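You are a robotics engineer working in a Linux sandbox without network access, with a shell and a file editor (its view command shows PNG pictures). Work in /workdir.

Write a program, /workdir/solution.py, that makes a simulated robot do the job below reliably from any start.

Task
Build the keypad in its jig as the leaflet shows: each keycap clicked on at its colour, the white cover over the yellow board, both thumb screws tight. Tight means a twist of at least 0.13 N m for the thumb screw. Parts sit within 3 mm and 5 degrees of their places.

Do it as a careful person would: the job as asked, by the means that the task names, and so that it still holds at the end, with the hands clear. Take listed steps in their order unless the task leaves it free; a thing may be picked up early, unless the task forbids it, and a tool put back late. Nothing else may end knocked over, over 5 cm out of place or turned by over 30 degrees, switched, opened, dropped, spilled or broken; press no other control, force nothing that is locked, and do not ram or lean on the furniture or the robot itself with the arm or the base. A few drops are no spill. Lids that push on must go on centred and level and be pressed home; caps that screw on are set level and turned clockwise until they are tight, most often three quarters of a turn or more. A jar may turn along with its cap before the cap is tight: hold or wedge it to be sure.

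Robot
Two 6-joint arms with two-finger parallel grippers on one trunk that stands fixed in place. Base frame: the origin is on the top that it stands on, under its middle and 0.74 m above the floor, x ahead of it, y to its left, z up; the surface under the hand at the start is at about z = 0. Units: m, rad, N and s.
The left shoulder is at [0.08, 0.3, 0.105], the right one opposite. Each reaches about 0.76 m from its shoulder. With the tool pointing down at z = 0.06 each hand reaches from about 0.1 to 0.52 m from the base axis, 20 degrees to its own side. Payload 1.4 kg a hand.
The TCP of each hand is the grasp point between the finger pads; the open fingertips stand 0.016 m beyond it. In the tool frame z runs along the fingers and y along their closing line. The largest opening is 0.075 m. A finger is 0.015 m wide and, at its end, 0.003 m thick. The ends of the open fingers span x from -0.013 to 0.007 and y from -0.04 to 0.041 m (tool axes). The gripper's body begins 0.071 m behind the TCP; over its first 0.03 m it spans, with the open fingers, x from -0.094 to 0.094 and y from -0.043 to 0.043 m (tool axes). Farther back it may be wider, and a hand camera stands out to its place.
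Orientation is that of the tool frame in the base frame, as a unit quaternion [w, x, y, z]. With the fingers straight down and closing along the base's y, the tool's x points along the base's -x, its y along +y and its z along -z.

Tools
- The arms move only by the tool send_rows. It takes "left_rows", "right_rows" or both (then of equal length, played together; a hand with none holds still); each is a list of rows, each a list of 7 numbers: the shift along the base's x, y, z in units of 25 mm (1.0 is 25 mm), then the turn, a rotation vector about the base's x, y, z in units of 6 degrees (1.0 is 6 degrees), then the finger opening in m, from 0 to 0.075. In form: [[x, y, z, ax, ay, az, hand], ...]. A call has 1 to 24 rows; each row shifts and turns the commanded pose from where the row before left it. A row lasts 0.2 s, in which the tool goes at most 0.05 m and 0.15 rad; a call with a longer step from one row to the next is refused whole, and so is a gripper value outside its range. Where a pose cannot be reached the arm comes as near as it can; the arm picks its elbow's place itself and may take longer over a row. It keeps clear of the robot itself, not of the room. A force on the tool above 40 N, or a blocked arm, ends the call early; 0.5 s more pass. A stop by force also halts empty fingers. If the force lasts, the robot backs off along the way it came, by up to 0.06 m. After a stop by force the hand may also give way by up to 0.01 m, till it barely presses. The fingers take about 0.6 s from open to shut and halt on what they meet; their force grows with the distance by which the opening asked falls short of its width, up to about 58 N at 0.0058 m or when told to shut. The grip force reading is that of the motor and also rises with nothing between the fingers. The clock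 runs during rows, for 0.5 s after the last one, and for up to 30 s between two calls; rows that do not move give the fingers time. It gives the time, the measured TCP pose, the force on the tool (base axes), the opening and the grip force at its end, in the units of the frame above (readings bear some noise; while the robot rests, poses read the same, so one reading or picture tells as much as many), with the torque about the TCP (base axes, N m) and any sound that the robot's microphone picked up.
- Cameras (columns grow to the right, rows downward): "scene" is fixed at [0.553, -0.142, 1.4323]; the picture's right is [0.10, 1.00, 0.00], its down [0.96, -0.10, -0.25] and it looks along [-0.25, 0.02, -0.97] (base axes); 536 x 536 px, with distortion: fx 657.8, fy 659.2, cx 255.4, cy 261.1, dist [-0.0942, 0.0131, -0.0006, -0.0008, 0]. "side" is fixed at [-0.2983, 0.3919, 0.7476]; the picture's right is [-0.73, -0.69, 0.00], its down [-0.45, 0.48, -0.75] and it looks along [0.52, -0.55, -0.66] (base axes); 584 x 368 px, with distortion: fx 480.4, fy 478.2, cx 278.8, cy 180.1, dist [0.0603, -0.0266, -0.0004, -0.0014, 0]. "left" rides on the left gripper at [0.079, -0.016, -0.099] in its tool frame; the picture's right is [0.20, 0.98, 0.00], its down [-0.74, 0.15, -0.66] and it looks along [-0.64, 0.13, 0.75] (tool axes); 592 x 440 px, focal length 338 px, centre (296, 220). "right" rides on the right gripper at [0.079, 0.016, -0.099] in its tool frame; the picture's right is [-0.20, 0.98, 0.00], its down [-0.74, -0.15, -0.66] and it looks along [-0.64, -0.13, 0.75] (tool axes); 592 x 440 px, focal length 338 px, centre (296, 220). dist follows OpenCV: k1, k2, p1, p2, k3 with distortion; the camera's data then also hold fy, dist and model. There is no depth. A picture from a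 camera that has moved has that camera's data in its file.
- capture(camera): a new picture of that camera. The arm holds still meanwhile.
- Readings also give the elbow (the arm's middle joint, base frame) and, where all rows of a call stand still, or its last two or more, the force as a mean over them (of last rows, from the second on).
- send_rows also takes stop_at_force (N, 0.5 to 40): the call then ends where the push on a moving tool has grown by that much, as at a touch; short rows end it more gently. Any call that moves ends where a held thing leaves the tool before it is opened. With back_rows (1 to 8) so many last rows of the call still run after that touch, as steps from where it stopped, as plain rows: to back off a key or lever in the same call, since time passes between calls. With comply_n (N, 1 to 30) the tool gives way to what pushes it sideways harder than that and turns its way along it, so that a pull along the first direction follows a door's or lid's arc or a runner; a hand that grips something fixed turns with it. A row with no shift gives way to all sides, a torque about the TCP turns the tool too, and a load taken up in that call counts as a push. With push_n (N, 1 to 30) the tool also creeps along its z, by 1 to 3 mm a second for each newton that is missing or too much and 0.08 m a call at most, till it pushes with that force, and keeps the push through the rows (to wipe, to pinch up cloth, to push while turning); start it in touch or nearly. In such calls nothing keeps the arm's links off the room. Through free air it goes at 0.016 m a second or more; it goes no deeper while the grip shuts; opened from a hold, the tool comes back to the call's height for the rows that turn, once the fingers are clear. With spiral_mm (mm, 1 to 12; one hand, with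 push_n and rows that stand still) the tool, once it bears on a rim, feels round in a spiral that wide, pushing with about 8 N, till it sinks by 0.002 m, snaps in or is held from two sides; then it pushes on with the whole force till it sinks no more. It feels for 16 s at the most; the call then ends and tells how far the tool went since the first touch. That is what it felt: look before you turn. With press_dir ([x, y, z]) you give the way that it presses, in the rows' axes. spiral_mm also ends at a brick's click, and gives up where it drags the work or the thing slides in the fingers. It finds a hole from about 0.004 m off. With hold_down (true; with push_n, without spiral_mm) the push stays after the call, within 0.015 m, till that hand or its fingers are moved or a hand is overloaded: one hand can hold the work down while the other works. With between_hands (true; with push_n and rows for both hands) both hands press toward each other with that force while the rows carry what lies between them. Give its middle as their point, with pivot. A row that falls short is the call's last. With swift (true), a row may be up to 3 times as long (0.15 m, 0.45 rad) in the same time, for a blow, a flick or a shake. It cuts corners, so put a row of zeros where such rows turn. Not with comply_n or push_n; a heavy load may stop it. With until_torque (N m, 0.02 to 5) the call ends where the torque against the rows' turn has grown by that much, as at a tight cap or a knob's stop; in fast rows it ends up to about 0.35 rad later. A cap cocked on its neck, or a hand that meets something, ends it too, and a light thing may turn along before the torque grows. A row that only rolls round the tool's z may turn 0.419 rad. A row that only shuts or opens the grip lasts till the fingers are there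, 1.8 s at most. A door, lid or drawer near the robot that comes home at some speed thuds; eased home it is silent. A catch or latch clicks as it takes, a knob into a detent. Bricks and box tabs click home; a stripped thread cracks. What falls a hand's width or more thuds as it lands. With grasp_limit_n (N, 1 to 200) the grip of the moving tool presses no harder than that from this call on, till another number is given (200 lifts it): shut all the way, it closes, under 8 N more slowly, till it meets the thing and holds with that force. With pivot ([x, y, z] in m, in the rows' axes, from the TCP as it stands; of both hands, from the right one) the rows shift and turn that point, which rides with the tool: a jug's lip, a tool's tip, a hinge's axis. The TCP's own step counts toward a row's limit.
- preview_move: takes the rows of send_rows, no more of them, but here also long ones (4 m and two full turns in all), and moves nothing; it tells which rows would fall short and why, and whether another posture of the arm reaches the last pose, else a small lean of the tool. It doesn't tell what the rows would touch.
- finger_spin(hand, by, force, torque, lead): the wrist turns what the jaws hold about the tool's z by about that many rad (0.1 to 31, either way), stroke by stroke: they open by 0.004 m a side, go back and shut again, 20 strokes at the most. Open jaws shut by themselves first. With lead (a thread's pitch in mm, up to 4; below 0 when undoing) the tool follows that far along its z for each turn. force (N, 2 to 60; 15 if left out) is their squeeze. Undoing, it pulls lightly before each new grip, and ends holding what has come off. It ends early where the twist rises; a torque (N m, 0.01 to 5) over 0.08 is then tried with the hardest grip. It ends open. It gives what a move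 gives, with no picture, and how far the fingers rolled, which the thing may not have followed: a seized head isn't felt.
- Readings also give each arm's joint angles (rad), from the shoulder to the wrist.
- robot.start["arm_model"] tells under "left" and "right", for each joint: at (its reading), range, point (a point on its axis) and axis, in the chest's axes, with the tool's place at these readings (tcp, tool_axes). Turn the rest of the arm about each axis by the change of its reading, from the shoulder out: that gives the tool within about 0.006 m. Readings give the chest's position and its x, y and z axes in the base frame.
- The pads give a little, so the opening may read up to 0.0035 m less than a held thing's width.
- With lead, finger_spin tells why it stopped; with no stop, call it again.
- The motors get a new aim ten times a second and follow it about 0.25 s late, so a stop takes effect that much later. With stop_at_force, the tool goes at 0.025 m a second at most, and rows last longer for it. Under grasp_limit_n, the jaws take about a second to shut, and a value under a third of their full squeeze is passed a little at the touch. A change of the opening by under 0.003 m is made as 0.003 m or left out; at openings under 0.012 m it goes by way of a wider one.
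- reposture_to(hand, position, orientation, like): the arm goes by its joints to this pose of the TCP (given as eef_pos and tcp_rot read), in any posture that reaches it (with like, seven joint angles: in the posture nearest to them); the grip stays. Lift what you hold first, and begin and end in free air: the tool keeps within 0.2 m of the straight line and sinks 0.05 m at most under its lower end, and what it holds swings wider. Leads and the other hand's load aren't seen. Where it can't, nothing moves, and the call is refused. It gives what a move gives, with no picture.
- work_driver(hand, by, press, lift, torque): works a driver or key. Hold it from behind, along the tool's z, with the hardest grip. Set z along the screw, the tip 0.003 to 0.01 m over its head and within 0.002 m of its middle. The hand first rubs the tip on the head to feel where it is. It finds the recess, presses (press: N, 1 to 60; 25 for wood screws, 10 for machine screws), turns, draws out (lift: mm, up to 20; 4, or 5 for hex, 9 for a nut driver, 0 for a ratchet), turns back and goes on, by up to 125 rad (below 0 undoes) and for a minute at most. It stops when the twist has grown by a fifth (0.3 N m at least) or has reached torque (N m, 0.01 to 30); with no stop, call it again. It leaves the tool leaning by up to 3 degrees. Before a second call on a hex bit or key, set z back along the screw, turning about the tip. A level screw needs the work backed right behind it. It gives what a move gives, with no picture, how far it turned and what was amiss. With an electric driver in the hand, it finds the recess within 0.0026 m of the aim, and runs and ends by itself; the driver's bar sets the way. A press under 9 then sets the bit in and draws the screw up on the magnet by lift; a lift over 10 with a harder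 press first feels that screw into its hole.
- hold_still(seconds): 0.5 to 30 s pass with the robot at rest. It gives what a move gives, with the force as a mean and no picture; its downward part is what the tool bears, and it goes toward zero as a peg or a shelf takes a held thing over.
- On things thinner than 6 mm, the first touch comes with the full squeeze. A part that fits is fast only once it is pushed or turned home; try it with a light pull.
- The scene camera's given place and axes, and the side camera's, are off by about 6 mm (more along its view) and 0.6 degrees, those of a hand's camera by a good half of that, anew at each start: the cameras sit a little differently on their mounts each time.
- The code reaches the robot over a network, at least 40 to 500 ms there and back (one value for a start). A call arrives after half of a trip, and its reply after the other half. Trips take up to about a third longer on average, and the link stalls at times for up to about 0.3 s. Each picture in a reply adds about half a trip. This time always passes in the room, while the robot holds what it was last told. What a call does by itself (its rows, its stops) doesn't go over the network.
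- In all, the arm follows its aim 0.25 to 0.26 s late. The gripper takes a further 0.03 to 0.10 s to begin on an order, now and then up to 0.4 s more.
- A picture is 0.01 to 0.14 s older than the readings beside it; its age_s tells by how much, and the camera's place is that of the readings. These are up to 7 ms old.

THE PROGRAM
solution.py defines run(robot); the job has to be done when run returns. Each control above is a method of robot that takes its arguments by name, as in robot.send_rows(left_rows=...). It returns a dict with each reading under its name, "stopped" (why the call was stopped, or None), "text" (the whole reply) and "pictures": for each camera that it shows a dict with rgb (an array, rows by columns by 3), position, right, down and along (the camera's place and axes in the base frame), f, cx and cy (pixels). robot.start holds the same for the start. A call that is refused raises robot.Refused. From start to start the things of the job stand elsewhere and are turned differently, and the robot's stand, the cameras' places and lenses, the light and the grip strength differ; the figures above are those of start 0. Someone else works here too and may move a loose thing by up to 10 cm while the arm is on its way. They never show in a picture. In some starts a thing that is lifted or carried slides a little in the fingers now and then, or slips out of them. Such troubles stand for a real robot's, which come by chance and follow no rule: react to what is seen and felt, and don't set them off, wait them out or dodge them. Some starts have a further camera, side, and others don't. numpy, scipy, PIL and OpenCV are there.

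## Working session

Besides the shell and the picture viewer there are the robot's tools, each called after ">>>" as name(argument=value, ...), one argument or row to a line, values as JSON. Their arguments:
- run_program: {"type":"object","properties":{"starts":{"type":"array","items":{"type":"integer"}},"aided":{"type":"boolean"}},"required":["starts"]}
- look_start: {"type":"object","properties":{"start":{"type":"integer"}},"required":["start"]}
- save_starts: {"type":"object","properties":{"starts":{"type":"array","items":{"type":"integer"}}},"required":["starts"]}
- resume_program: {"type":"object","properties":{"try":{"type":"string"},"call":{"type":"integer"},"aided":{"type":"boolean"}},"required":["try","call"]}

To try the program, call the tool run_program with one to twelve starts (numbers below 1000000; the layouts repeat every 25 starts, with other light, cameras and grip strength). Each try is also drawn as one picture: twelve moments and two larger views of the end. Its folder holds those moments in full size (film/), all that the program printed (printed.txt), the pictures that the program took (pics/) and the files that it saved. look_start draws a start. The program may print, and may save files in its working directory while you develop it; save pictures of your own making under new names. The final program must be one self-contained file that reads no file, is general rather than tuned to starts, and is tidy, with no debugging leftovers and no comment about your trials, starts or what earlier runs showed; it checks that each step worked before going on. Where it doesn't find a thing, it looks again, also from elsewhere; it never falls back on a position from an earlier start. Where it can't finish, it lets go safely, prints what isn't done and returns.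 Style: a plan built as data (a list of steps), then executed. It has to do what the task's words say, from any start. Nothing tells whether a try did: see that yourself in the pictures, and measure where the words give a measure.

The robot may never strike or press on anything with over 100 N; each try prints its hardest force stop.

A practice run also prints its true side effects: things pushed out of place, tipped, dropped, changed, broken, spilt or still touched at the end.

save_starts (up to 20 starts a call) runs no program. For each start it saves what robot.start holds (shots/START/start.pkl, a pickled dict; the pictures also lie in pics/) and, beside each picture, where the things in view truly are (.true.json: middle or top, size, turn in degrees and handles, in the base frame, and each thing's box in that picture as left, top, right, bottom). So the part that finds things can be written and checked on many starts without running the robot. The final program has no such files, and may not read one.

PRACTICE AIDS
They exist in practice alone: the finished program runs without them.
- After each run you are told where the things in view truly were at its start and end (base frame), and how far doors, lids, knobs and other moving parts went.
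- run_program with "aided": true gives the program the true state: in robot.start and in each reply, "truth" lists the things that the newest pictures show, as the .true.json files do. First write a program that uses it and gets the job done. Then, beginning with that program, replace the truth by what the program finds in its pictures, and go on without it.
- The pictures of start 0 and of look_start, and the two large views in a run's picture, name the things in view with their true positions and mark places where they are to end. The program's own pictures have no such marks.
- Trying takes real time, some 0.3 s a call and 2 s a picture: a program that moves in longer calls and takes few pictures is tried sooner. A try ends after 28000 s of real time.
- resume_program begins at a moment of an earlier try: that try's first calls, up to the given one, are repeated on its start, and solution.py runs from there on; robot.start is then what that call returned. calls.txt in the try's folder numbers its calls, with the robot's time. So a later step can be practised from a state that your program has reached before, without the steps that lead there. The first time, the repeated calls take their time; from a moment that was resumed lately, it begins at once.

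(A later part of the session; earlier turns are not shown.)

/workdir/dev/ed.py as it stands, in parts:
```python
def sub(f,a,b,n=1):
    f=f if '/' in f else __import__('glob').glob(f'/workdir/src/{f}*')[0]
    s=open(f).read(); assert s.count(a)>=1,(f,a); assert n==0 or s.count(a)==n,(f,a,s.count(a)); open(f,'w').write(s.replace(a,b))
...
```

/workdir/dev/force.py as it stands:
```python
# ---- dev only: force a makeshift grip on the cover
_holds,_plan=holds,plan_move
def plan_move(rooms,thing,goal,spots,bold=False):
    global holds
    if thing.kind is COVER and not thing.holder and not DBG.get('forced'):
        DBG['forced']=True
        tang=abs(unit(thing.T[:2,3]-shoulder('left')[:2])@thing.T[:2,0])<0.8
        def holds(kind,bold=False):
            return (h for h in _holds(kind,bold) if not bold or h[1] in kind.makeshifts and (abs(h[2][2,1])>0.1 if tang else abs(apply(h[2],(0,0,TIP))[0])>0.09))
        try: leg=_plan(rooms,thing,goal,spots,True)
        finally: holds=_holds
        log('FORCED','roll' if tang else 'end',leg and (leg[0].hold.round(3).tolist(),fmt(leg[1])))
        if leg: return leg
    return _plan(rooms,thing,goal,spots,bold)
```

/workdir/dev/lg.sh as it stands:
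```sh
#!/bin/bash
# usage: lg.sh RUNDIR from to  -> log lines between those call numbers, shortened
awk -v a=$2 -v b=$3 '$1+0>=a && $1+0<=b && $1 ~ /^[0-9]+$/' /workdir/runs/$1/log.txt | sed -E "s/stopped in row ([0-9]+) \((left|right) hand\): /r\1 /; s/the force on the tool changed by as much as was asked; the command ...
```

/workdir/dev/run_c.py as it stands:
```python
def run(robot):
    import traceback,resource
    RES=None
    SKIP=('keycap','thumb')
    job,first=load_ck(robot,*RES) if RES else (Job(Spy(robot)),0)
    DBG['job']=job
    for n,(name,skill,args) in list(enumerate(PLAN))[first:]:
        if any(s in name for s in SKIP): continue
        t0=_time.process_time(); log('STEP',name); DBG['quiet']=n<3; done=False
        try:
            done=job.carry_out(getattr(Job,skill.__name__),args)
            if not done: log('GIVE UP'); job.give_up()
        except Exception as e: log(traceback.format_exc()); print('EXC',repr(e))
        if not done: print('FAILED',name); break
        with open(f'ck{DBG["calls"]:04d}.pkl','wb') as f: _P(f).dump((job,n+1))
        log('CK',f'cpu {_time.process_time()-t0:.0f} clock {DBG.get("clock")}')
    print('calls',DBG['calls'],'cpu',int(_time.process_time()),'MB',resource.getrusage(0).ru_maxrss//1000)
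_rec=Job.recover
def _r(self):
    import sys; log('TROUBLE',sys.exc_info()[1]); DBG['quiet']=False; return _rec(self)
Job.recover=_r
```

```bash
cd /workdir; cat src/80_job.py
```

```text
# ---------------------------------------------------------------- the job

NARROW, LOOSE, TOUCH = 0.004, 0.034, 8
BESIDE = (0, 0.008)
BEHIND = [(-0.25, -0.3), (-0.25, 0.3)]
PARTS = [CASE, BOARD, COVER, SCREW, SCREW] + [CAPS[colour] for colour, _, _ in KEYS]
RINGS = [(0.2, 0.15, 0.0), (0.22, 0.1, 0.25), (0.14, 0.15, -0.6), (0.3, 0.15, 0.0)]
SWINGS = (-115, -82, -56, -28, 0, 25, 50, 85)
PECKS = np.array([(0, 0), (0, 0), (1, 0), (-1, 0), (0, 1), (0, -1), (0, 0), (2, 0), (-2, 0), (1, 1.5), (-1, -1.5),
                  (1, -1.5), (-1, 1.5), (0, 2.2), (0, -2.2)]) * MM


@dataclass
class Site:
    """Where a part goes on its base, how far above that it sticks if it misses the way in, and the push to seat it."""
    base: Kind
    at: np.ndarray
    ledge: float = 0.0
    force: float = TOUCH
    clicks: bool = False


def lookout(arm, swing, radius=0.19, height=0.15, pitch=0.0):
    """Joint readings for looking at the table from about that height; the swing, in degrees, counts outward."""
    for z in height - np.arange(4) * 0.01:
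        posture = np.radians(swing) * SIDES[arm.side], radius, z, np.pi + pitch, 0, 0
        joints = joints_for(arm.side, pose_of(arm.side, posture))
        if arm.slack(joints) > 0.045:
            break
    return joints


def misfit(thing, T):
    """How far the thing's ends are from where pose T puts them: across, and up."""
    ends = [(0.0 if thing.kind.round else 0.09 * end, 0, 0) for end in ENDS]
    offsets = apply(thing.place, ends) - apply(T, ends)
    return norm(offsets[:, :2], axis=1).max(), offsets[:, 2].max()


class Job:
    def __init__(self, robot):
        self.robot = robot
        self.arms = [Arm(robot, side) for side in SIDES]
        self.overview = FixedCamera(robot, "scene", self.arms)
        self.world = World([*self.arms, self.overview])
        self.views, self.table, self.bare, self.misses, self.lost = [], None, False, [], {}
        self.unsure = None  # A place where things may not be as believed.
        self.bulk = np.vstack([apply(T, BULK[n].corners)[:, :2] for arm in self.arms
                               for n, T in enumerate(arm.frames(arm.joints)) if n in BULK] + BEHIND)

    def place(self, site):
        return self.world.of(site.base)[0].T @ site.at

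    def spots(self, thing):
        return free_spots(self.world, thing, self.table, self.bare)

    # ------------------------------------------------ getting about

    def room(self, arm, bold=False):
        """Beyond the table's edge there may be a wall, except behind the robot and where it stood at the start."""
        return Room(self.world, arm, self.other(arm), np.vstack([self.table, self.bulk]), bold)

    def other(self, arm):
        return self.arms[arm is self.arms[0]]

    def travel(self, arm, joints, then=()):
        """Go to these joint readings by a clear way, if the robot can also go on to the readings in then."""
        self.park(self.other(arm))
        load = [load_points(arm.held.kind, arm.held.grip), arm.held] if arm.held else []
        stops = self.room(arm).route(arm.joints, joints, max(arm.opening, arm.width), *load)
        if not stops or not arm.accepts([*stops, *then]):
            arm.refused += then
            raise Refusal(f"the {arm.side} arm has no clear way")
        arm.away = True
        for stop in stops:
            arm.go(stop)

    def park(self, arm):
        if arm.away:
            self.travel(arm, arm.parked)
            arm.away = False

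    def approach(self, arm, kind, T):
        """Go to above tool pose T."""
        self.travel(arm, arm.joints_at(above(kind, T)), [arm.joints_at(T)])

    # ------------------------------------------------ looking

    def calibrate(self):
        """Find where the hands' cameras truly sit."""
        pictures = self.robot.start["pictures"]
        self.views = [self.overview.view_of(pictures["scene"])]
        for arm in self.arms:
            picture, swing = pictures[arm.side], np.degrees(arm.joints[0]) * SIDES[arm.side]
            for inward in (0, 15, 30, 45, None):
                if arm.calibrate(picture):
                    break
                if inward is None:
                    raise Trouble(f"the {arm.side} camera does not show the fingers")
                arm.opening = OPEN
                arm.go(lookout(arm, swing - inward))
                picture = self.robot.capture(camera=arm.side)["pictures"][arm.side]
            self.views.append(arm.view_of(picture))
        return True

    def survey(self):
        """Look over the table with both hands, choose where they park, and find the jig and the leaflet."""
        world, views = self.world, self.views
        for arm in self.arms:
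            arm.opening = NARROW
            arm.go(lookout(arm, np.degrees(arm.joints[0]) * SIDES[arm.side]))
        for arm in self.arms:
            for swing, radius in ((-82, 0.21), (-58, 0.19), (-30, 0.19), (0, 0.19)):
                arm.go(lookout(arm, swing, radius))
                views.append(arm.capture())
            arm.parked = arm.joints
        for eye in (*self.arms, self.overview):
            eye.hue = table_hue(world, [view for view in views if view.eye is eye])
        self.table = Overhead(world, views, 0).table()
        for arm in self.arms:
            for swing in range(10, 60, 10):
                if self.room(arm).gaps(lookout(arm, swing), 0.03).min() < 0.012:
                    break
                arm.parked = lookout(arm, swing)
            arm.go(arm.parked)
            views.append(arm.capture())
        views.append(self.overview.capture())
        self.table = Overhead(world, views, 0).table()
        if search(world, views, [JIG], within(self.table, CELLS) > 0.02):
            raise Trouble("the jig is not to be seen")
        overhead = Overhead(world, views, 0)
        self.table = overhead.table()
        world.add(LEAFLET, overhead.leaflet(world.of(JIG)[0])[1], doubt(5, 0.2, 0.05, 1))
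        return True

    def find_parts(self):
        if not self.take_stock(self.views):
            self.seek(self.views, fallen=False)
        self.views = []
        return True

    def missing(self):
        return list((Counter(PARTS) - Counter(thing.kind for thing in self.world.things)).elements())

    def take_stock(self, views, fallen=False, least=FAINT):
        """Find the missing parts in these views, and the free table; tells whether all parts are accounted for."""
        world, known = self.world, list(self.world.things)
        misses = sum(norm(CELLS - place, axis=-1) < 0.015 for place in self.misses)
        reach = np.min([norm(CELLS - shoulder(side)[:2], axis=-1) for side in SIDES], 0)
        allowed = (within(self.table, CELLS) > 0.012) & (misses < 2) & (reach < 0.66)
        block = [BLOCK] * (SCREW in self.missing() and not world.of(BLOCK))
        search(world, views, [kind for kind in self.missing() if not kind.round] + block, allowed, fallen, least)
        unseen = search(world, views, [kind for kind in self.missing() if kind.round], allowed, fallen, least)
        for kind in unseen * (least < FAINT):
            clearness, T = next(strays(world, views, kind, allowed))
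            if clearness > 0.15:
                world.add(kind, T, doubt(1, 1, 0.05, 0.01))
        for thing in (thing for thing in world.things[:] if thing not in known):
            thing.vague = fallen and thing.kind.round
            if thing.kind is CASE:
                self.orient(thing, views)
            under = [rest for rest in world.of(REST) if norm(rest.T[:2, 3] - thing.T[:2, 3]) < 0.04]
            if thing.kind is BOARD and abs(thing.T[2, 3] - RAISED) < 0.001 and tilt(thing.T) < 0.01 and not under:
                for rest in world.of(REST):
                    world.forget(rest)
                world.add(REST, flat(*thing.T[:2, 3], heading(thing.T)), doubt(1, 0.2, 0.05, 1))
        self.bare |= (Overhead(world, views, 0).bare > 0.6) | footprints(world.things, 0.02)
        return not self.missing()

    def orient(self, case, views):
        """Tell at which end the case has its cable gland: by the views, and by how it lay before it was lost."""
        views, before = best_views(self.world, views, case), self.lost.pop(CASE, np.zeros((4, 4)))[:3, 0]
        case.T = max(case.T, case.T @ flat(0, 0, np.pi),
                     key=lambda T: gland_evidence(self.world, views, T) + 0.05 * before @ T[:3, 0])

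    def glance(self, arm, joints):
        """A list with the view from these joint readings, or an empty one if the arm can't get there."""
        if arm.slack(joints) > 0.04 and self.room(arm).gaps(joints, max(arm.opening, 0.03)).min() > 0.008:
            with suppress(Refusal):
                self.travel(arm, joints)
                return [arm.capture()]
        return []

    def circle(self, place, height):
        """Views of a place from up to three sides, with the tool that high over it."""
        views = []
        for arm in sorted(self.arms, key=lambda arm: norm(place - shoulder(arm.side)[:2])):
            arm.opening = 0.0 if arm.held else NARROW if height > 0.08 else LOOSE
            facing = flat(*place, np.arctan2(*(place - shoulder(arm.side)[:2])[::-1]), height)
            for roll in np.radians([105, 0, -105, -55, 55]):
                poses = (facing @ pose(rotation=turn((0, -lean, 0)) @ DOWN) @ flat(0, 0, roll) for lean in LEANS)
                views += next(filter(None, (self.glance(arm, arm.joints_at(T)) for T in poses)), [])
                if len(views) == 3:
                    return views
        return views

    def sweep(self, ring, swings=SWINGS):
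        """Views from all round the arms' feet, and from above."""
        views = []
        for arm in self.arms:
            arm.opening = 0.0 if arm.held else NARROW
            for swing in swings:
                views += self.glance(arm, lookout(arm, swing, *ring))
            self.park(arm)
        return views + [self.overview.capture()]

    def rounds(self, fallen):
        """Lists of views from more and more places, each with how well a part has to show by then."""
        if self.unsure is not None:
            yield self.circle(self.unsure, 0.125), CLEAR
        if fallen:
            yield self.sweep(RINGS[0], SWINGS[1:-1]), CLEAR
            jig = self.world.of(JIG)[0].T
            yield [view for end in ENDS for view in self.circle(apply(jig, (0.08 * end, 0, 0))[:2], 0.11)], FAINT
        for ring in RINGS[1:]:
            yield self.sweep(ring), FAINT - 0.03 * (fallen and ring is RINGS[-1])

    def seek(self, views=(), fallen=True):
        """Look over the table again until all loose things are accounted for."""
        world, views = self.world, list(views)
        for more, least in self.rounds(fallen):
            views += more
            bare, place = Overhead(world, views, 0).bare > 0.6, self.unsure
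            loose = [thing for thing in world.things if not (thing.fitted or thing.holder)]
            for thing in (thing for thing in loose if thing.kind in (*PARTS, BLOCK)):
                near = place is None or norm(thing.middle[:2] - place) < 0.18
                suspect = near and bare[footprints([thing])].mean() > 0.4
                if thing.stray or suspect and evidence(world, views, thing) < 0.5:
                    self.lose(thing)
            self.unsure = None
            if self.take_stock(views, fallen, least):
                break

    def inspect(self, thing):
        """Look at a thing from several sides, to tell how it stands or lies."""
        world, kind, middle = self.world, thing.kind, thing.middle
        views, thing.vague = self.circle(middle[:2], middle[2] + (0.057 if kind.round else 0.12)), False
        if kind is CASE:
            self.orient(thing, views)
        proof = identify(world, views, thing) if views and kind.round else 1.0
        if proof < CLEAR and surface(world, middle[None, :2])[0] > 0:
            thing.stray = True
            clearness, T = next(strays(world, views, kind, norm(CELLS - middle[:2], axis=-1) < 0.012))
            if clearness > 0.2:
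                return self.take_as_stray(thing, apply(T, UP * kind.width / 2))
        if proof < 0.6:
            self.miss(thing)
        thing.stray = False

    def take_as_stray(self, thing, middle):
        """Have a round thing gripped by its middle, however it lies, and brought to where it can be seen to."""
        self.world.relocate(thing, pose(middle - UP * (thing.kind.waist + 0.002)), doubt(1, 1, 0.05, 0.01))
        thing.stray = True

    def look(self, arm):
        """Correct the beliefs about the held thing and those near the hand by a new picture; tells which were seen."""
        world, view, seen = self.world, arm.capture(), []
        if arm.held and not arm.held.stray and world.observe_held(view, arm.held):
            seen.append(arm.held)
        screened = arm.held and not arm.held.kind.round  # Too little shows of what is fitted under a long part.
        for thing in sorted(world.things, key=lambda thing: -thing.kind.shape.radius):
            near = norm(thing.T[:3, 3] - arm.T[:3, 3]) < 0.12 + thing.kind.shape.radius
            buried = thing.fitted and (screened or thing.kind in (CASE, *CAPS.values()))
            plain = thing.kind not in (LEAFLET, REST) and not (thing.stray or buried)
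            if near and plain and not thing.holder and world.observe(view, thing).score > 0.5:
                seen.append(thing)
        return seen

    def lose(self, thing):
        self.unsure, self.lost[thing.kind] = thing.middle[:2], thing.place
        self.world.forget(thing)

    def miss(self, thing, reason="is not where it was"):
        self.misses.append(thing.middle[:2])
        self.lose(thing)
        raise Trouble(f"the {thing.kind.name} {reason}")

    # ------------------------------------------------ handling

    def pick(self, thing, grasp):
        arm, kind, hold, bite = grasp.room.arm, thing.kind, grasp.hold, grasp.bite
        thing.T, thing.bite = grasp.T @ inverse(hold), bite  # A round thing's frame is spun to suit the hold.
        roomy = grasp.room.gaps(arm.joints_at(grasp.T), max(bite.openings), without=thing).min() > 0.005
        arm.opening = opening = max(bite.openings) if roomy else min(bite.openings)
        self.approach(arm, kind, grasp.T)
        arm.refused.append(arm.joints_at(grasp.T))  # Unless this hold works, the next try takes another.
        for _ in range(2):
            self.world.loosen(thing, doubt(1.5, 0, 0, 0.7 if not kind.round else 3 * (abs(thing.T[2, 2]) < 0.9)))
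            if thing not in self.look(arm) and not thing.stray:
                self.miss(thing)
            if norm(difference(above(kind, thing.T @ hold), arm.T)[:2]) < 0.004:
                break
            arm.move(above(kind, thing.T @ hold))
        T = thing.T @ hold
        if not arm.accepts([arm.joints_at(T)]):
            raise Refusal(f"the {arm.side} arm can't get down to the {kind.name}")
        if arm.lower(above(kind, T), T, TOUCH, 0.12) and arm.T[2, 3] > T[2, 3] + 0.003:
            self.unsure = T[:2, 3]
            raise Trouble(f"the fingers met something on the way to the {kind.name}")
        if arm.settle(T) > 0.0045:
            raise Refusal(f"the {arm.side} arm does not get down to the {kind.name}")
        if bite is not kind.bites[0]:  # A shallow bite takes all the depth that there is.
            arm.lower(T, shifted(T, -0.003 * thing.T[:3, 2]), TOUCH, 0.1)
        thing.stray |= bite in kind.makeshifts
        arm.grip(0.0)
        if not arm.grips(thing):
            arm.grip(opening)
            if thing.stray:
                self.miss(thing)
            thing.vague = kind.round
            raise Trouble(f"the fingers missed the {kind.name}")
        arm.refused.pop()
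        thing.holder, arm.held, thing.grip = arm, thing, inverse(arm.T) @ thing.T
        thing.grip[1, 3] = 0
        arm.move(above(kind, arm.T), 0.2)
        if thing not in self.look(arm) and not (kind.round or thing.stray):
            arm.lower(arm.T, shifted(T, -0.005 * UP), TOUCH, 0.08)
            self.let_go(arm)
            raise Trouble(f"the {kind.name} is not seen in the fingers")

    def put(self, thing, site, grasp):
        """Bring the held thing down on the site, feeling for the way in until it is seated, and let go."""
        arm, kind, base = thing.holder, thing.kind, self.world.of(site.base)[0]
        spin = inverse(self.place(site)) @ grasp.T @ thing.grip
        lead_in = site.ledge + 0.003

        def over(height, aside=(0, 0)):
            T = self.place(site) @ spin @ inverse(thing.grip)
            return shifted(T, UP * height + aside[0] * np.cross(T[:3, 1], UP) + aside[1] * T[:3, 1])

        def line_up(height, tolerance):
            """Hover at that height over the site; tells whether the thing is seen to be about in line with it."""
            for _ in range(3):
                arm.move(over(height), 0.2)
                self.world.loosen(base, doubt(0.1, 0, 0, 0.03) * base.fitted)
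                seen = self.look(arm)
                off = misfit(thing, self.place(site))[0] if base in seen or not kind.round else np.inf
                if off < tolerance:
                    break
            return off < 0.005

        def press(aside, force):
            if not arm.lower(over(lead_in, aside), over(-0.004 - force / 1500, aside), force, 0.03):
                arm.relax()

        self.approach(arm, kind, grasp.T)
        self.look(arm)
        arm.heard, grip, in_line = "", thing.grip, False
        if kind is SCREW and site.ledge:  # Only its depth tells that it is in, so first touch down beside the hole.
            arm.move(over(lead_in, BESIDE), 0.2)
            press(BESIDE, TOUCH)
            self.feel(thing, site, site.ledge)
        for n, aside in enumerate(PECKS):
            if site.ledge:
                if not (in_line or kind.round):  # A long part is lined up while clear above what stands on the base.
                    line_up(kind.hover - 0.01, 0.0025)
                in_line = line_up(lead_in, 0.002)
                if not in_line:
                    continue
            else:
                arm.move(over(0.008), 0.2)
            press(aside, site.force + 8 * (site.clicks and n > 0))
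            if self.seated(thing, site):
                return self.let_go(arm)
            if kind.round:
                self.feel(thing, site, 0.0015)
        thing.vague, thing.grip = True, grip if kind.round else thing.grip
        arm.move(above(kind, arm.T), 0.2)
        raise Trouble(f"the {kind.name} does not go home")

    def seated(self, thing, site):
        """Whether the held thing has gone home."""
        if not thing.kind.round:
            self.look(thing.holder)
        height = misfit(thing, self.place(site))[1]
        if not site.ledge and height > 0.01:
            self.unsure = thing.middle[:2]
            raise Trouble(f"something lies where the {thing.kind.name} was to be set down")
        return "snap" in thing.holder.heard if site.clicks else not site.ledge or height < site.ledge / 2.5

    def feel(self, thing, site, lowest):
        """The held thing bears on the site, between that height and the ledge: correct its grip by that."""
        arm, height = thing.holder, misfit(thing, self.place(site))[1]
        up, sight = arm.T[2, :3], unit(apply(thing.grip, UP * thing.kind.level) - arm.mount[:3, 3])
        way = 0.05 * up + sight * (sight @ up)  # The grip is least sure along the line of sight.
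        rise = np.clip(np.clip(height, lowest, site.ledge) - height, -0.005, 0.005)
        thing.grip = shifted(thing.grip, way / (way @ up) * rise)

    def let_go(self, arm):
        thing, place = arm.held, arm.held.place
        thing.holder = arm.held = None
        arm.grip(min(max(min(thing.bite.openings), arm.width + 0.006), OPEN))
        thing.vague |= not upright(place)
        self.world.relocate(thing, flat(*place[:2, 3], heading(place), place[2, 3]) if upright(place) else place,
                            doubt(1, 1, 0.3, 0.01 if thing.kind.round else 0.5))
        arm.move(above(thing.kind, arm.T), 0.2)

    def set_down(self, thing, place, grasp):
        self.put(thing, Site(JIG, inverse(self.world.of(JIG)[0].T) @ place), grasp)
        if upright(thing.T):
            self.world.relocate(thing, flat(*thing.T[:2, 3], heading(thing.T), place[2, 3]),
                                doubt(0.7, 0.2, 0.05, 0.01 if thing.kind.round else 0.3))
        thing.vague, thing.stray = thing.vague or thing.stray or thing.kind is SCREW, False

    def fit(self, kind, site):
        """Do the next leg in bringing a loose part of this kind to its site; tells whether it is seated there."""
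        world = self.world
        if self.unsure is not None or all(thing.fitted for thing in world.of(kind)):
            self.seek()
        goal, loose = self.place(site), [thing for thing in world.of(kind) if not thing.fitted]
        if not loose:
            raise Absence(f"no {kind.name} is to be seen")
        thing = min(loose, key=lambda thing: (not thing.holder, norm(thing.T[:3, 3] - goal[:3, 3])))
        if thing.vague and not thing.holder:
            self.inspect(thing)
        for bold in (False, True):
            leg = plan_move([self.room(arm, bold) for arm in self.arms], thing, goal, lambda: self.spots(thing), bold)
            if leg:
                break
        else:
            for arm in self.arms:
                arm.refused.clear()
            thing.vague = False
            if kind.round and not (thing.holder or thing.stray or upright(thing.T)):
                self.take_as_stray(thing, thing.middle)
            elif not thing.holder:
                self.miss(thing, "is out of reach")
            raise Trouble(f"there is no way to bring the {kind.name} to its place")
        take, place, put = leg
        arm = take.room.arm
        if not thing.holder:
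            self.pick(thing, take)
        elif place is not goal:
            self.set_down(thing, place, put)
        else:
            self.put(thing, site, put)
            self.confirm(thing, site, arm)
        return thing.fitted

    def confirm(self, thing, site, arm):
        """Count the thing as fitted, on its base; a long part has to be seen there once the hand is off it."""
        world, T = self.world, self.place(site)
        if not thing.kind.round:
            if thing not in self.look(arm) and evidence(world, self.circle(thing.middle[:2], 0.125), thing) < FAINT:
                self.miss(thing, "is not seen in its place")
            T = self.place(site)
            if max(misfit(thing, T)) > 0.0028:
                return
            T = nudged(T, difference(thing.T, T) * (0.5, 0.5, 0, 0, 0, 0.5))
        play = doubt(1, 0.5, 0.05, 0.01) if thing.kind.round else doubt(0.7, 0.2, 0.05, 0.3)
        world.attach(thing, world.of(site.base)[0], T, play)
        thing.fitted = True

    def stroke_range(self, screw, T):
        """The arm, and the poses of its tool, for the longest clear clockwise stroke on the screw at T."""
        strokes = []
        for room in map(self.room, self.arms):
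            poses = T @ SPINS @ next(holds(SCREW))[2]
            rolls = joints_for(room.arm.side, poses)[:, 5]
            run = []
            for n in np.argsort(rolls):
                cost = room.cost(screw, poses[n], LOOSE) if -1.3 < rolls[n] < 1.45 else np.inf
                run = (run + [(cost, poses[n])])[-11:] if cost < 6 else []
                if len(run) > 2:
                    strokes.append((np.mean([cost for cost, _ in run]) + 30 / len(run), room.arm, [T for _, T in run]))
        if not strokes:
            raise Trouble("there is no room to turn the thumb screw")
        return min(strokes, key=lambda stroke: stroke[0])[1:]

    def tighten(self, kind, site):
        """Turn the screw at this site, stroke by stroke, until two strokes running end at the full twist."""
        goal = self.place(site)
        screw = next((thing for thing in self.world.of(kind) if thing.fitted and misfit(thing, goal)[0] < 0.01), None)
        if not screw:
            self.fit(kind, site)
            return False
        arm, poses = self.stroke_range(screw, shifted(goal, -0.0015 * UP))
        angle = min((len(poses) - 1) * 2 * np.pi / len(SPINS), 2.55)
        arm.opening = LOOSE
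        self.approach(arm, kind, poses[0])
        self.look(arm)
        offset = (screw.T - goal)[:3, 3] * (1, 1, 0) + (self.place(site) - goal)[2, 3] * UP
        T = arm.centred(shifted(poses[0], offset), angle)
        if arm.lower(above(kind, T), T, TOUCH, 0.12) and arm.T[2, 3] > T[2, 3] + 0.003:
            raise Trouble("the fingers met something on the way to the thumb screw")
        ends = ["", ""]
        while not all("twist" in end for end in ends[-2:]):
            if len(ends) * angle > 70:
                raise Trouble("the thumb screw does not get tight")
            arm.move(T, 1.0)
            arm.settle(T)
            ends.append(arm.spin(angle))
            screw.turned += angle * (not ends[-1])
            if all("hold nothing" in end for end in ends[-2:]):
                self.lose(screw)
                raise Trouble("the thumb screw is not in its hole")
        arm.grip(LOOSE)
        arm.move(above(kind, arm.T))
        if screw.turned < 12:
            raise Trouble("the thumb screw binds before it is down")
        return True

    def clear(self):
        for arm in self.arms:
            self.park(arm)
        return True

    # ------------------------------------------------ when things go wrong

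    def recover(self):
        """Note what has been dropped, and lift the hands out of the work."""
        for arm in self.arms:
            if arm.held and not arm.grips(arm.held):
                self.lose(arm.held)
                arm.held = None
            height = arm.T[2, 3]
            if arm.away and height < 0.08:
                with suppress(Trouble, self.robot.Refused):
                    arm.go(self.room(arm).raised(arm.joints, min(height + 0.035, 0.085)), 0.2, True)

    def lay_aside(self, arm):
        """Set the held thing down on the nearest free spot."""
        thing = arm.held
        take = Grasp(self.room(arm), 0.0, thing.bite, inverse(thing.grip))
        for spot in sorted(self.spots(thing)[0], key=lambda spot: norm(spot[:2, 3] - arm.T[:2, 3]))[:300]:
            for grasp in grasps([take], thing, spot):
                return self.set_down(thing, spot, grasp)

    def give_up(self):
        """Set down what is held, on a free spot or else on what lies under it, and take the hands away."""
        for arm in self.arms:
            with suppress(Trouble, self.robot.Refused):
                if arm.held:
                    self.lay_aside(arm)
            with suppress(Trouble, self.robot.Refused):
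                if arm.held:
                    arm.lower(arm.T, shifted(arm.T, -UP * arm.held.place[2, 3]), TOUCH, 0.08)
                    self.let_go(arm)
            with suppress(Trouble, self.robot.Refused):
                self.park(arm)

    def carry_out(self, skill, arguments):
        """Work at one step until its skill finds it done; tells whether it came to that."""
        patience = 120
        while patience > 0:
            try:
                if skill(self, *arguments):
                    return True
                patience -= 3
            except Exception as trouble:  # Whatever went wrong, the hands are made safe before the next try.
                print("Trouble:", trouble)
                self.recover()
                patience -= getattr(trouble, "cost", Trouble.cost)
        return False


# ---------------------------------------------------------------- the plan

SWITCHES = [(colour, Site(BOARD, flat(x * MM, y * MM, 0, 0.0056), 0.0048, 18, True)) for colour, x, y in KEYS]
HOLES = {name: Site(COVER, flat(x, 0, 0, 0.0165), 0.0065) for name, x in (("first", -0.106), ("second", 0.106))}

# Each step: what it is, the skill that does it, and the skill's arguments.
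PLAN = [
    ("check the cameras", Job.calibrate, ()),
    ("find the jig", Job.survey, ()),
    ("find the parts", Job.find_parts, ()),
    ("set the case into the jig", Job.fit, (CASE, Site(JIG, flat(0, 0, 0, 0.008), 0.008, 14))),
    ("set the board onto its pins", Job.fit, (BOARD, Site(CASE, flat(0, 0, 0, 0.018), 0.0055, 9))),
    *((f"click on the next {colour} keycap", Job.fit, (CAPS[colour], site)) for colour, site in SWITCHES),
    ("put on the cover", Job.fit, (COVER, Site(BOARD, flat(0, 0, 0, -0.006), 0.008, 10))),
    *((f"put in the {name} thumb screw", Job.fit, (SCREW, site)) for name, site in HOLES.items()),
    *((f"tighten the {name} thumb screw", Job.tighten, (SCREW, site)) for name, site in HOLES.items()),
    ("take the hands away", Job.clear, ()),
]
```

```bash
cd /workdir; dev/lg.sh 047_start523 66 82 220; echo; dev/lg.sh 047_start515 67 81 220; cat dev/sk.py; ls runs/047_start523 | head -30
```

```text
 66 {'head pan, tilt': [0.276, 0.892]}
 67 look jig 0.82 board 0.87 off [0.3 0.4 0.5][-0. -0.1 0. ] TRUE [ 0. -0.5 -0.5] tilt 0,0
 67 CK cpu 2 clock 118.2
 67 STEP put on the cover
 67 FORCED roll ([[-1.0, 0.0, 0.0, 0.0], [0.0, 0.987, 0.159, -0.003], [0.0, 0.159, -0.987, 0.025], [0.0, 0.0, 0.0, 1.0]], '[130.0 570.0 0.0 yaw 75.0 tilt 0.0]')
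 67 pick cover [499.9 481.7 0.0 yaw -58.8 tilt 0.0] left bite 0.056 cost 15.0 lean -0
 69 {'head pan, tilt': [0.276, 0.892]}
 70 {'head pan, tilt': [0.276, 0.892]}
 71 {'head pan, tilt': [0.276, 0.892]}
 72 look cover 0.92 [500.9 483.3 0.0 yaw -58.8 tilt 0.0] TRUE [509.0 482.0 -0.5 yaw -59.0 tilt 0.0] 0
 74 {'head pan, tilt': [0.276, 0.892]}
 74 lowered [ 0.3 -0.9 0.5][-0. 0. -0.3] [ 0.1 -0.6 0.6]
 75 {'head pan, tilt': [0.276, 0.892]}
 75 lowered [ 0.7 -0.8 -0.3][ 0. 0.1 -0.2] [0.1 0.3 1.3]
 76 {'head pan, tilt': [0.276, 0.892]}
 76 shut 0.0571
 77 {'head pan, tilt': [0.276, 0.892]}
 78 look [495.5 479.2 47.5 yaw -58.7 tilt 0.2] TRUE [501.0 480.0 45.5 yaw -59.0 tilt 0.0] 0
 78 grip [ 0.1 -0.3 -3.5][-0. 0.1 -0.2] 0.0571
 78 TROUBLE there is no way to bring the cover to its place
 79 {'head pan, tilt': [0.276, 0.892]}
 79 TROUBLE there is no way to bring the cover to its place
 80 {'head pan, tilt': [0.276, 0.892]}
 80 TROUBLE there is no way to bring the cover to its place
 81 {'head pan, tilt': [0.276, 0.892]}
 81 TROUBLE there is no way to bring the cover to its place
 81 TROUBLE there is no way to bring the cover to its place
 81 TROUBLE there is no way to bring the cover to its place
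 81 TROUBLE there is no way to bring the cover to its place
 81 TROUBLE there is no way to bring the cover to its place
 81 TROUBLE there is no way to bring the cover to its place
 81 GIVE UP
 82 {'head pan, tilt': [0.276, 0.892]}
 82 lowered [-0.6 -0.2 0.7][0. 0.3 0. ] [-0.5 -0.2 0.5]

 68 look jig 0.97 board 0.88 green 0.88 off [-0.1 0.8 0.8][-0.1 -0. -0.2] TRUE [ 0. -0.5 -0.5] tilt 0,0
 68 CK cpu 2 clock 119.6
 68 STEP put on the cover
 68 FORCED roll ([[-1.0, 0.0, 0.0, 0.0], [0.0, 0.987, 0.159, -0.003], [0.0, 0.159, -0.987, 0.025], [0.0, 0.0, 0.0, 1.0]], '[280.0 510.0 0.0 yaw 45.0 tilt 0.0]')
 68 pick cover [403.4 396.6 0.0 yaw -88.2 tilt 0.0] left bite 0.056 cost 15.0 lean -0
 71 look cover 0.93 [404.1 395.9 0.0 yaw -88.2 tilt 0.0] TRUE [408.0 397.0 -0.5 yaw -88.0 tilt 0.0] 0
 73 look cover 0.94 [404.2 395.5 0.0 yaw -88.2 tilt 0.0] TRUE [408.0 397.0 -0.5 yaw -88.0 tilt 0.0] 0
 75 lowered [-1.1 -0.8 -0.1][-0.2 -0. -0.1] [0. 1.2 0. ]
 76 lowered [-0.4 0.2 -0.2][-0.1 0.3 -0.1] [0.3 0.6 1.2]
 77 shut 0.0573
 79 look [397.2 394.6 48.5 yaw -88.2 tilt 0.0] TRUE [399.0 396.0 47.5 yaw -88.0 tilt 0.0] 0
 79 grip [ 0.7 0.6 -3.4][ 0. 0.1 -0. ] 0.0573
 79 TROUBLE there is no way to bring the cover to its place
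 80 TROUBLE there is no way to bring the cover to its place
 80 TROUBLE there is no way to bring the cover to its place
 80 TROUBLE there is no way to bring the cover to its place
 80 TROUBLE there is no way to bring the cover to its place
 80 TROUBLE there is no way to bring the cover to its place
 80 TROUBLE there is no way to bring the cover to its place
 80 TROUBLE there is no way to bring the cover to its place
 80 TROUBLE there is no way to bring the cover to its place
 80 GIVE UP
 81 lowered [-0.3 -0.6 0.2][ 0. 0.5 -0.1] [-0.8 -0.3 4.2]
exec(open('/workdir/dev/idt.py').read().split("KINDS=")[0])
def fm(T): return f'[{T[0,3]*1e3:.1f} {T[1,3]*1e3:.1f} {T[2,3]*1e3:.1f} yaw {np.degrees(heading(T)):.1f} tilt {np.degrees(tilt(T)):.1f}]'
_ev=evidence
def evidence(world,views,thing):
    r=_ev(world,views,thing)
    sc=[round(world.observe(v,thing,np.inf).score,2) for v in best_views(world,views,thing)[:4]]
    print('   evidence',thing.kind.name,fm(thing.T),round(r,2),sc); return r
_pl=Overhead.places
def places(self,kind):
    r=list(_pl(self,kind)); print(kind.name,[(round(s,2),fm(T)) for s,T in r[:3]]); return r
Overhead.places=places
def load_seek(run,n):
    job,vs,least,truths=_U(open(f'/workdir/runs/{run}/seek{n:04d}.pkl','rb')).load(); pf=picfiles(run); views=[]
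    for eye,joints,c,free in vs:
        v=View(loadpic(pf[c])); v.eye,v.joints,v.n=eye,joints,c; v.free=np.unpackbits(free)[:v.free.size].reshape(v.free.shape); views.append(v)
    return job,views,least,truths
calls.txt
ck0000.pkl
ck0023.pkl
ck0046.pkl
ck0067.pkl
dbg
film
film.png
log.txt
pics
printed.txt
rec.pkl
solution.py
```

```bash
cd /workdir/dev; cat > _e.py <<'EOF'
from ed import *
sub('80',"if bite is not kind.bites[0]:  # A shallow","if bite in kind.bites[1:]:  # A shallow")
EOF
python3 _e.py; cd ..; sed -n 95,160p src/50_parts.py; dev/mk.sh dev/debug.py dev/trace.py dev/nodrop.py dev/drop.py dev/force.py dev/run_c.py
```

```text
        for ring, following in zip(rings, rings[1:]):
            yield np.array(ring + following), "finger"


@dataclass
class Bite:
    """Where the fingers close on a thing: its width there, their tips' height, their openings and places along it."""
    width: float
    tips: float
    openings: tuple
    places: tuple = (0.0,)
    rolls: tuple = (0.0,)  # How far the closing line may be off level.


@dataclass(eq=False)
class Kind:
    """A sort of thing, the height at which it shows, and its bites, the best first."""
    name: str
    shape: Shape
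    level: float = 0.008
    bites: tuple = ()
    waist: float = 0.0  # The height of the middle of a round thing's barrel.
    hover: float = 0.035  # From how far above the tool comes straight down with it, or to it.
    makeshifts: tuple = ()  # Bites that only serve to bring it within better reach.

    @property
    def width(self):
        return self.bites[0].width

    @property
    def round(self):
        return self.waist > 0

    def tipped(self, angle):
        """The pose of a round thing that leans so far toward +x and touches the table, its waist over the origin."""
        T = pose(rotation=turn((0, angle, 0))) @ pose(-UP * self.waist)
        return shifted(T, -UP * apply(T, self.shape.corners)[:, 2].min())


JIG = Kind("jig", Shape(jig_solids()))
LEAFLET = Kind("leaflet", Shape(leaflet_solids(), 6.0))
BLOCK = Kind("screw block", Shape(block_solids()))
REST = Kind("board rest", Shape(rest_solids()))
ALONG = (0.0, 0.03, -0.03, 0.055, -0.055)
CASE = Kind("case", Shape(case_solids()), 0.008,  # By its walls, or by its middle posts.
            (Bite(0.056, 0.004, (0.072, 0.065), ALONG), Bite(0.0378, 0.0135, (0.047,))))
BOARD = Kind("board", Shape(board_solids()), 0.017,  # By its edges, or by a pair of switches.
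             (Bite(0.046, -0.003, (0.062, 0.055), ALONG), Bite(0.0369, 0.003, (0.043,), (-0.01, 0.022))))
COVER = Kind("cover", Shape(cover_solids()), 0.025,
             tuple(Bite(0.056, tips, (0.072, 0.065), ALONG) for tips in (0.008, 0.017)), hover=0.05,
             makeshifts=(Bite(0.056, 0.009, (0.07,), (0.0, 0.05, -0.05, 0.095, -0.095), (0.0, 0.16, -0.16)),))
SCREW = Kind("thumb screw", Shape(screw_solids(), 1.0), 0.025, (Bite(0.018, 0.015, (0.034, 0.027)),), 0.018, 0.025)
CAPS = {colour: Kind(colour + " keycap", Shape(cap_solids(colour), 1.0), 0.008,
                     (Bite(0.015, 0.007, (0.031, 0.024)),), 0.008, 0.025) for colour in KEY_COLOURS}
RAISED = 0.013  # How high the board lies on its rest.

# The robot's own bulk. The solids of an arm are listed by the joint in whose frame they are fixed.
FEET = [(0.06, -0.3, 0.085, 0.21), (0.06, 0.3, 0.085, 0.21), (0.0, 0.0, 0.1, 0.1)]
POLE = [lathe(0, 0, (96, 0), (96, 36)), lathe(0, 0, (66, 36), (66, 118))] + [
    np.vstack([lathe(25 - 0.29 * z, 0, (36, z), sides=8) for z in (low, low + 70)]) for low in range(110, 750, 70)]
LINK_SOLIDS = {
    0: [box(0, 0, 76, 204, -105, -99), box(0, 0, 50, 194, -99, -44), lathe(0, 0, (72, -105), (72, 32), sides=8)],
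    2: [box(0, 0, 56, 60, -294, -40, 12), box(0, 0, 76, 84, -40, 40, 12)],
    3: [box(60, 0, 76, 84, -283, -205, 12), box(0, 0, 60, 84, -275, -205, 12), box(0, 0, 54, 64, -205, 32, 12)],
    4: [box(-31, 0, 122, 62, -30, 30, 8), box(0, 0, 60, 70, -74, -30, 8)],
    6: [lathe(-44, 0, (64, -136), (64, -95), sides=8), box(-40, 0, 100, 140, -95, -60),
```

>>> run_program(
  starts=[523,515,620,518],
  aided=true,
)

```text
start 523: the program ran to its end; ended at 209 s after 123 calls; force stops 0; side effects: none; picture: runs/048_start523/film.png
truly, at the start (base frame, m): grey keypad case middle [0.192, 0.177, 0.016], turned 97.0 degrees; yellow keypad board middle [0.229, 0.493, 0.019], turned -100.0 degrees; white keypad cover middle [0.509, 0.482, 0.011], turned -59.0 degrees; red keycap middle [0.181, -0.257, 0.008], turned -173.0 degrees; red keycap middle [0.288, -0.041, 0.008], turned 8.0 degrees; green keycap middle [0.164, -0.053, 0.008], turned -122.0 degrees; green keycap middle [0.242, -0.051, 0.008], turned -39.0 degrees; blue keycap middle [0.401, -0.288, 0.008], turned 86.0 degrees; blue keycap middle [0.146, -0.162, 0.008], turned 54.0 degrees; orange keycap middle [0.201, 0.009, 0.008], turned -122.0 degrees; orange keycap middle [0.238, -0.313, 0.008], turned 41.0 degrees; black keycap middle [0.29, -0.077, 0.008], turned 114.0 degrees; black keycap middle [0.245, -0.128, 0.008], turned -131.0 degrees; thumb screw middle [0.38, -0.023, 0.017], turned -85.0 degrees; thumb screw middle [0.396, -0.139, 0.013], turned -27.0 degrees; leaflet middle [0.538, 0.089, 0.133], turned -95.0 degrees
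truly, at the end (base frame, m): grey keypad case middle [0.335, 0.163, 0.024], turned -90.0 degrees; yellow keypad board middle [0.336, 0.169, 0.032], turned -90.0 degrees; white keypad cover middle [0.335, 0.169, 0.031], turned -90.0 degrees; red keycap middle [0.181, -0.257, 0.008], turned -173.0 degrees; red keycap middle [0.288, -0.041, 0.008], turned 8.0 degrees; green keycap middle [0.164, -0.053, 0.008], turned -122.0 degrees; green keycap middle [0.242, -0.051, 0.008], turned -39.0 degrees; blue keycap middle [0.401, -0.288, 0.008], turned 86.0 degrees; blue keycap middle [0.146, -0.162, 0.008], turned 54.0 degrees; orange keycap middle [0.201, 0.009, 0.008], turned -122.0 degrees; orange keycap middle [0.238, -0.313, 0.008], turned 41.0 degrees; black keycap middle [0.29, -0.077, 0.008], turned 114.0 degrees; black keycap middle [0.245, -0.128, 0.008], turned -131.0 degrees; thumb screw middle [0.38, -0.023, 0.017], turned -85.0 degrees; thumb screw middle [0.396, -0.139, 0.013], turned -27.0 degrees; board rest middle [0.229, 0.493, 0.007], turned -100.0 degrees
calls 123 cpu 38 MB 174

start 515: the program ran to its end; ended at 191 s after 120 calls; force stops 0; side effects: none; picture: runs/048_start515/film.png
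truly, at the start (base frame, m): grey keypad case middle [0.114, 0.08, 0.016], turned 100.0 degrees; yellow keypad board middle [0.281, 0.322, 0.019], turned -117.0 degrees; white keypad cover middle [0.408, 0.397, 0.011], turned -88.0 degrees; red keycap middle [0.25, -0.233, 0.008], turned -161.0 degrees; red keycap middle [0.221, 0.032, 0.008], turned -153.0 degrees; green keycap middle [0.257, 0.111, 0.008], turned -40.0 degrees; green keycap middle [0.417, -0.154, 0.008], turned 150.0 degrees; blue keycap middle [0.501, -0.225, 0.008], turned -7.0 degrees; blue keycap middle [0.064, -0.138, 0.008], turned -12.0 degrees; orange keycap middle [0.405, -0.052, 0.008], turned -70.0 degrees; orange keycap middle [0.173, -0.183, 0.008], turned -164.0 degrees; black keycap middle [0.182, -0.129, 0.008], turned 165.0 degrees; black keycap middle [0.232, -0.136, 0.008], turned -115.0 degrees; thumb screw middle [0.474, -0.049, 0.017], turned -106.0 degrees; thumb screw middle [0.462, -0.092, 0.017], turned -106.0 degrees; board rest middle [0.281, 0.322, 0.007], turned -117.0 degrees
truly, at the end (base frame, m): grey keypad case middle [0.335, 0.113, 0.024], turned -90.0 degrees; yellow keypad board middle [0.335, 0.119, 0.032], turned -90.0 degrees; white keypad cover middle [0.335, 0.119, 0.031], turned -90.0 degrees; red keycap middle [0.25, -0.233, 0.008], turned -161.0 degrees; red keycap middle [0.221, 0.032, 0.008], turned -153.0 degrees; green keycap middle [0.257, 0.111, 0.008], turned -40.0 degrees; green keycap middle [0.417, -0.154, 0.008], turned 150.0 degrees; blue keycap middle [0.501, -0.225, 0.008], turned -7.0 degrees; blue keycap middle [0.064, -0.138, 0.008], turned -12.0 degrees; orange keycap middle [0.405, -0.052, 0.008], turned -70.0 degrees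; orange keycap middle [0.173, -0.183, 0.008], turned -164.0 degrees; black keycap middle [0.182, -0.129, 0.008], turned 165.0 degrees; black keycap middle [0.232, -0.136, 0.008], turned -115.0 degrees; thumb screw middle [0.474, -0.049, 0.017], turned -106.0 degrees; thumb screw middle [0.462, -0.092, 0.017], turned -106.0 degrees; board rest middle [0.281, 0.322, 0.007], turned -117.0 degrees
calls 120 cpu 52 MB 188

start 620: the program ran to its end; ended at 226 s after 138 calls; force stops 0; side effects: none; picture: runs/048_start620/film.png
truly, at the start (base frame, m): grey keypad case middle [0.166, 0.139, 0.016], turned -92.0 degrees; yellow keypad board middle [0.171, 0.484, 0.019], turned -102.0 degrees; white keypad cover middle [0.462, 0.573, 0.011], turned -73.0 degrees; red keycap middle [0.134, -0.101, 0.008], turned -123.0 degrees; red keycap middle [0.248, 0.044, 0.008], turned -143.0 degrees; green keycap middle [0.293, -0.086, 0.008], turned 89.0 degrees; green keycap middle [0.335, 0.006, 0.008], turned -68.0 degrees; blue keycap middle [0.434, -0.185, 0.008], turned 23.0 degrees; blue keycap middle [0.336, -0.133, 0.008], turned -122.0 degrees; orange keycap middle [0.444, -0.058, 0.008], turned -70.0 degrees; orange keycap middle [0.361, -0.207, 0.008], turned -12.0 degrees; black keycap middle [0.296, -0.045, 0.008], turned -114.0 degrees; black keycap middle [0.408, -0.243, 0.008], turned 99.0 degrees; thumb screw middle [0.418, 0.01, 0.013], turned 124.0 degrees; thumb screw middle [0.51, -0.162, 0.013], turned -77.0 degrees; leaflet middle [0.567, 0.192, 0.133], turned -83.0 degrees
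truly, at the end (base frame, m): grey keypad case middle [0.335, 0.163, 0.024], turned -90.0 degrees; yellow keypad board middle [0.335, 0.17, 0.032], turned -90.0 degrees; white keypad cover middle [0.335, 0.17, 0.031], turned -90.0 degrees; red keycap middle [0.134, -0.101, 0.008], turned -123.0 degrees; red keycap middle [0.248, 0.044, 0.008], turned -143.0 degrees; green keycap middle [0.293, -0.086, 0.008], turned 89.0 degrees; green keycap middle [0.335, 0.006, 0.008], turned -68.0 degrees; blue keycap middle [0.434, -0.185, 0.008], turned 23.0 degrees; blue keycap middle [0.336, -0.133, 0.008], turned -122.0 degrees; orange keycap middle [0.444, -0.058, 0.008], turned -70.0 degrees; orange keycap middle [0.361, -0.207, 0.008], turned -12.0 degrees; black keycap middle [0.296, -0.045, 0.008], turned -114.0 degrees; black keycap middle [0.408, -0.243, 0.008], turned 99.0 degrees; thumb screw middle [0.418, 0.01, 0.013], turned 124.0 degrees; thumb screw middle [0.51, -0.162, 0.013], turned -77.0 degrees; board rest middle [0.171, 0.484, 0.007], turned -102.0 degrees
Trouble: the cover slipped out of the fingers
calls 138 cpu 45 MB 182

start 518: the program ran to its end; ended at 187 s after 117 calls; force stops 0; side effects: none; picture: runs/048_start518/film.png
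truly, at the start (base frame, m): grey keypad case middle [0.176, -0.106, 0.016], turned -54.0 degrees; yellow keypad board middle [0.222, 0.172, 0.019], turned -52.0 degrees; white keypad cover middle [0.47, 0.161, 0.011], turned -97.0 degrees; red keycap middle [0.142, -0.417, 0.008], turned -72.0 degrees; red keycap middle [0.357, -0.327, 0.008], turned 118.0 degrees; green keycap middle [0.125, -0.26, 0.008], turned 54.0 degrees; green keycap middle [0.277, -0.441, 0.008], turned -119.0 degrees; blue keycap middle [0.143, -0.489, 0.008], turned -112.0 degrees; blue keycap middle [0.174, -0.302, 0.008], turned 80.0 degrees; orange keycap middle [0.258, -0.307, 0.008], turned -71.0 degrees; orange keycap middle [0.096, -0.466, 0.008], turned -137.0 degrees; black keycap middle [0.308, -0.371, 0.008], turned 113.0 degrees; black keycap middle [0.326, -0.492, 0.008], turned -120.0 degrees; thumb screw middle [0.265, -0.356, 0.013], turned 110.0 degrees; thumb screw middle [0.37, -0.483, 0.013], turned 51.0 degrees; board rest middle [0.222, 0.172, 0.007], turned -52.0 degrees
truly, at the end (base frame, m): grey keypad case middle [0.335, -0.137, 0.024], turned -90.0 degrees; yellow keypad board middle [0.335, -0.131, 0.032], turned -90.0 degrees; white keypad cover middle [0.335, -0.131, 0.031], turned -90.0 degrees; red keycap middle [0.142, -0.417, 0.008], turned -72.0 degrees; red keycap middle [0.357, -0.327, 0.008], turned 118.0 degrees; green keycap middle [0.125, -0.26, 0.008], turned 54.0 degrees; green keycap middle [0.277, -0.441, 0.008], turned -119.0 degrees; blue keycap middle [0.143, -0.489, 0.008], turned -112.0 degrees; blue keycap middle [0.174, -0.302, 0.008], turned 80.0 degrees; orange keycap middle [0.258, -0.307, 0.008], turned -71.0 degrees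; orange keycap middle [0.096, -0.466, 0.008], turned -137.0 degrees; black keycap middle [0.308, -0.371, 0.008], turned 113.0 degrees; black keycap middle [0.326, -0.492, 0.008], turned -120.0 degrees; thumb screw middle [0.265, -0.356, 0.013], turned 110.0 degrees; thumb screw middle [0.37, -0.483, 0.013], turned 51.0 degrees; screw block middle [0.385, -0.4, 0.007], turned -90.0 degrees
calls 117 cpu 42 MB 177
```

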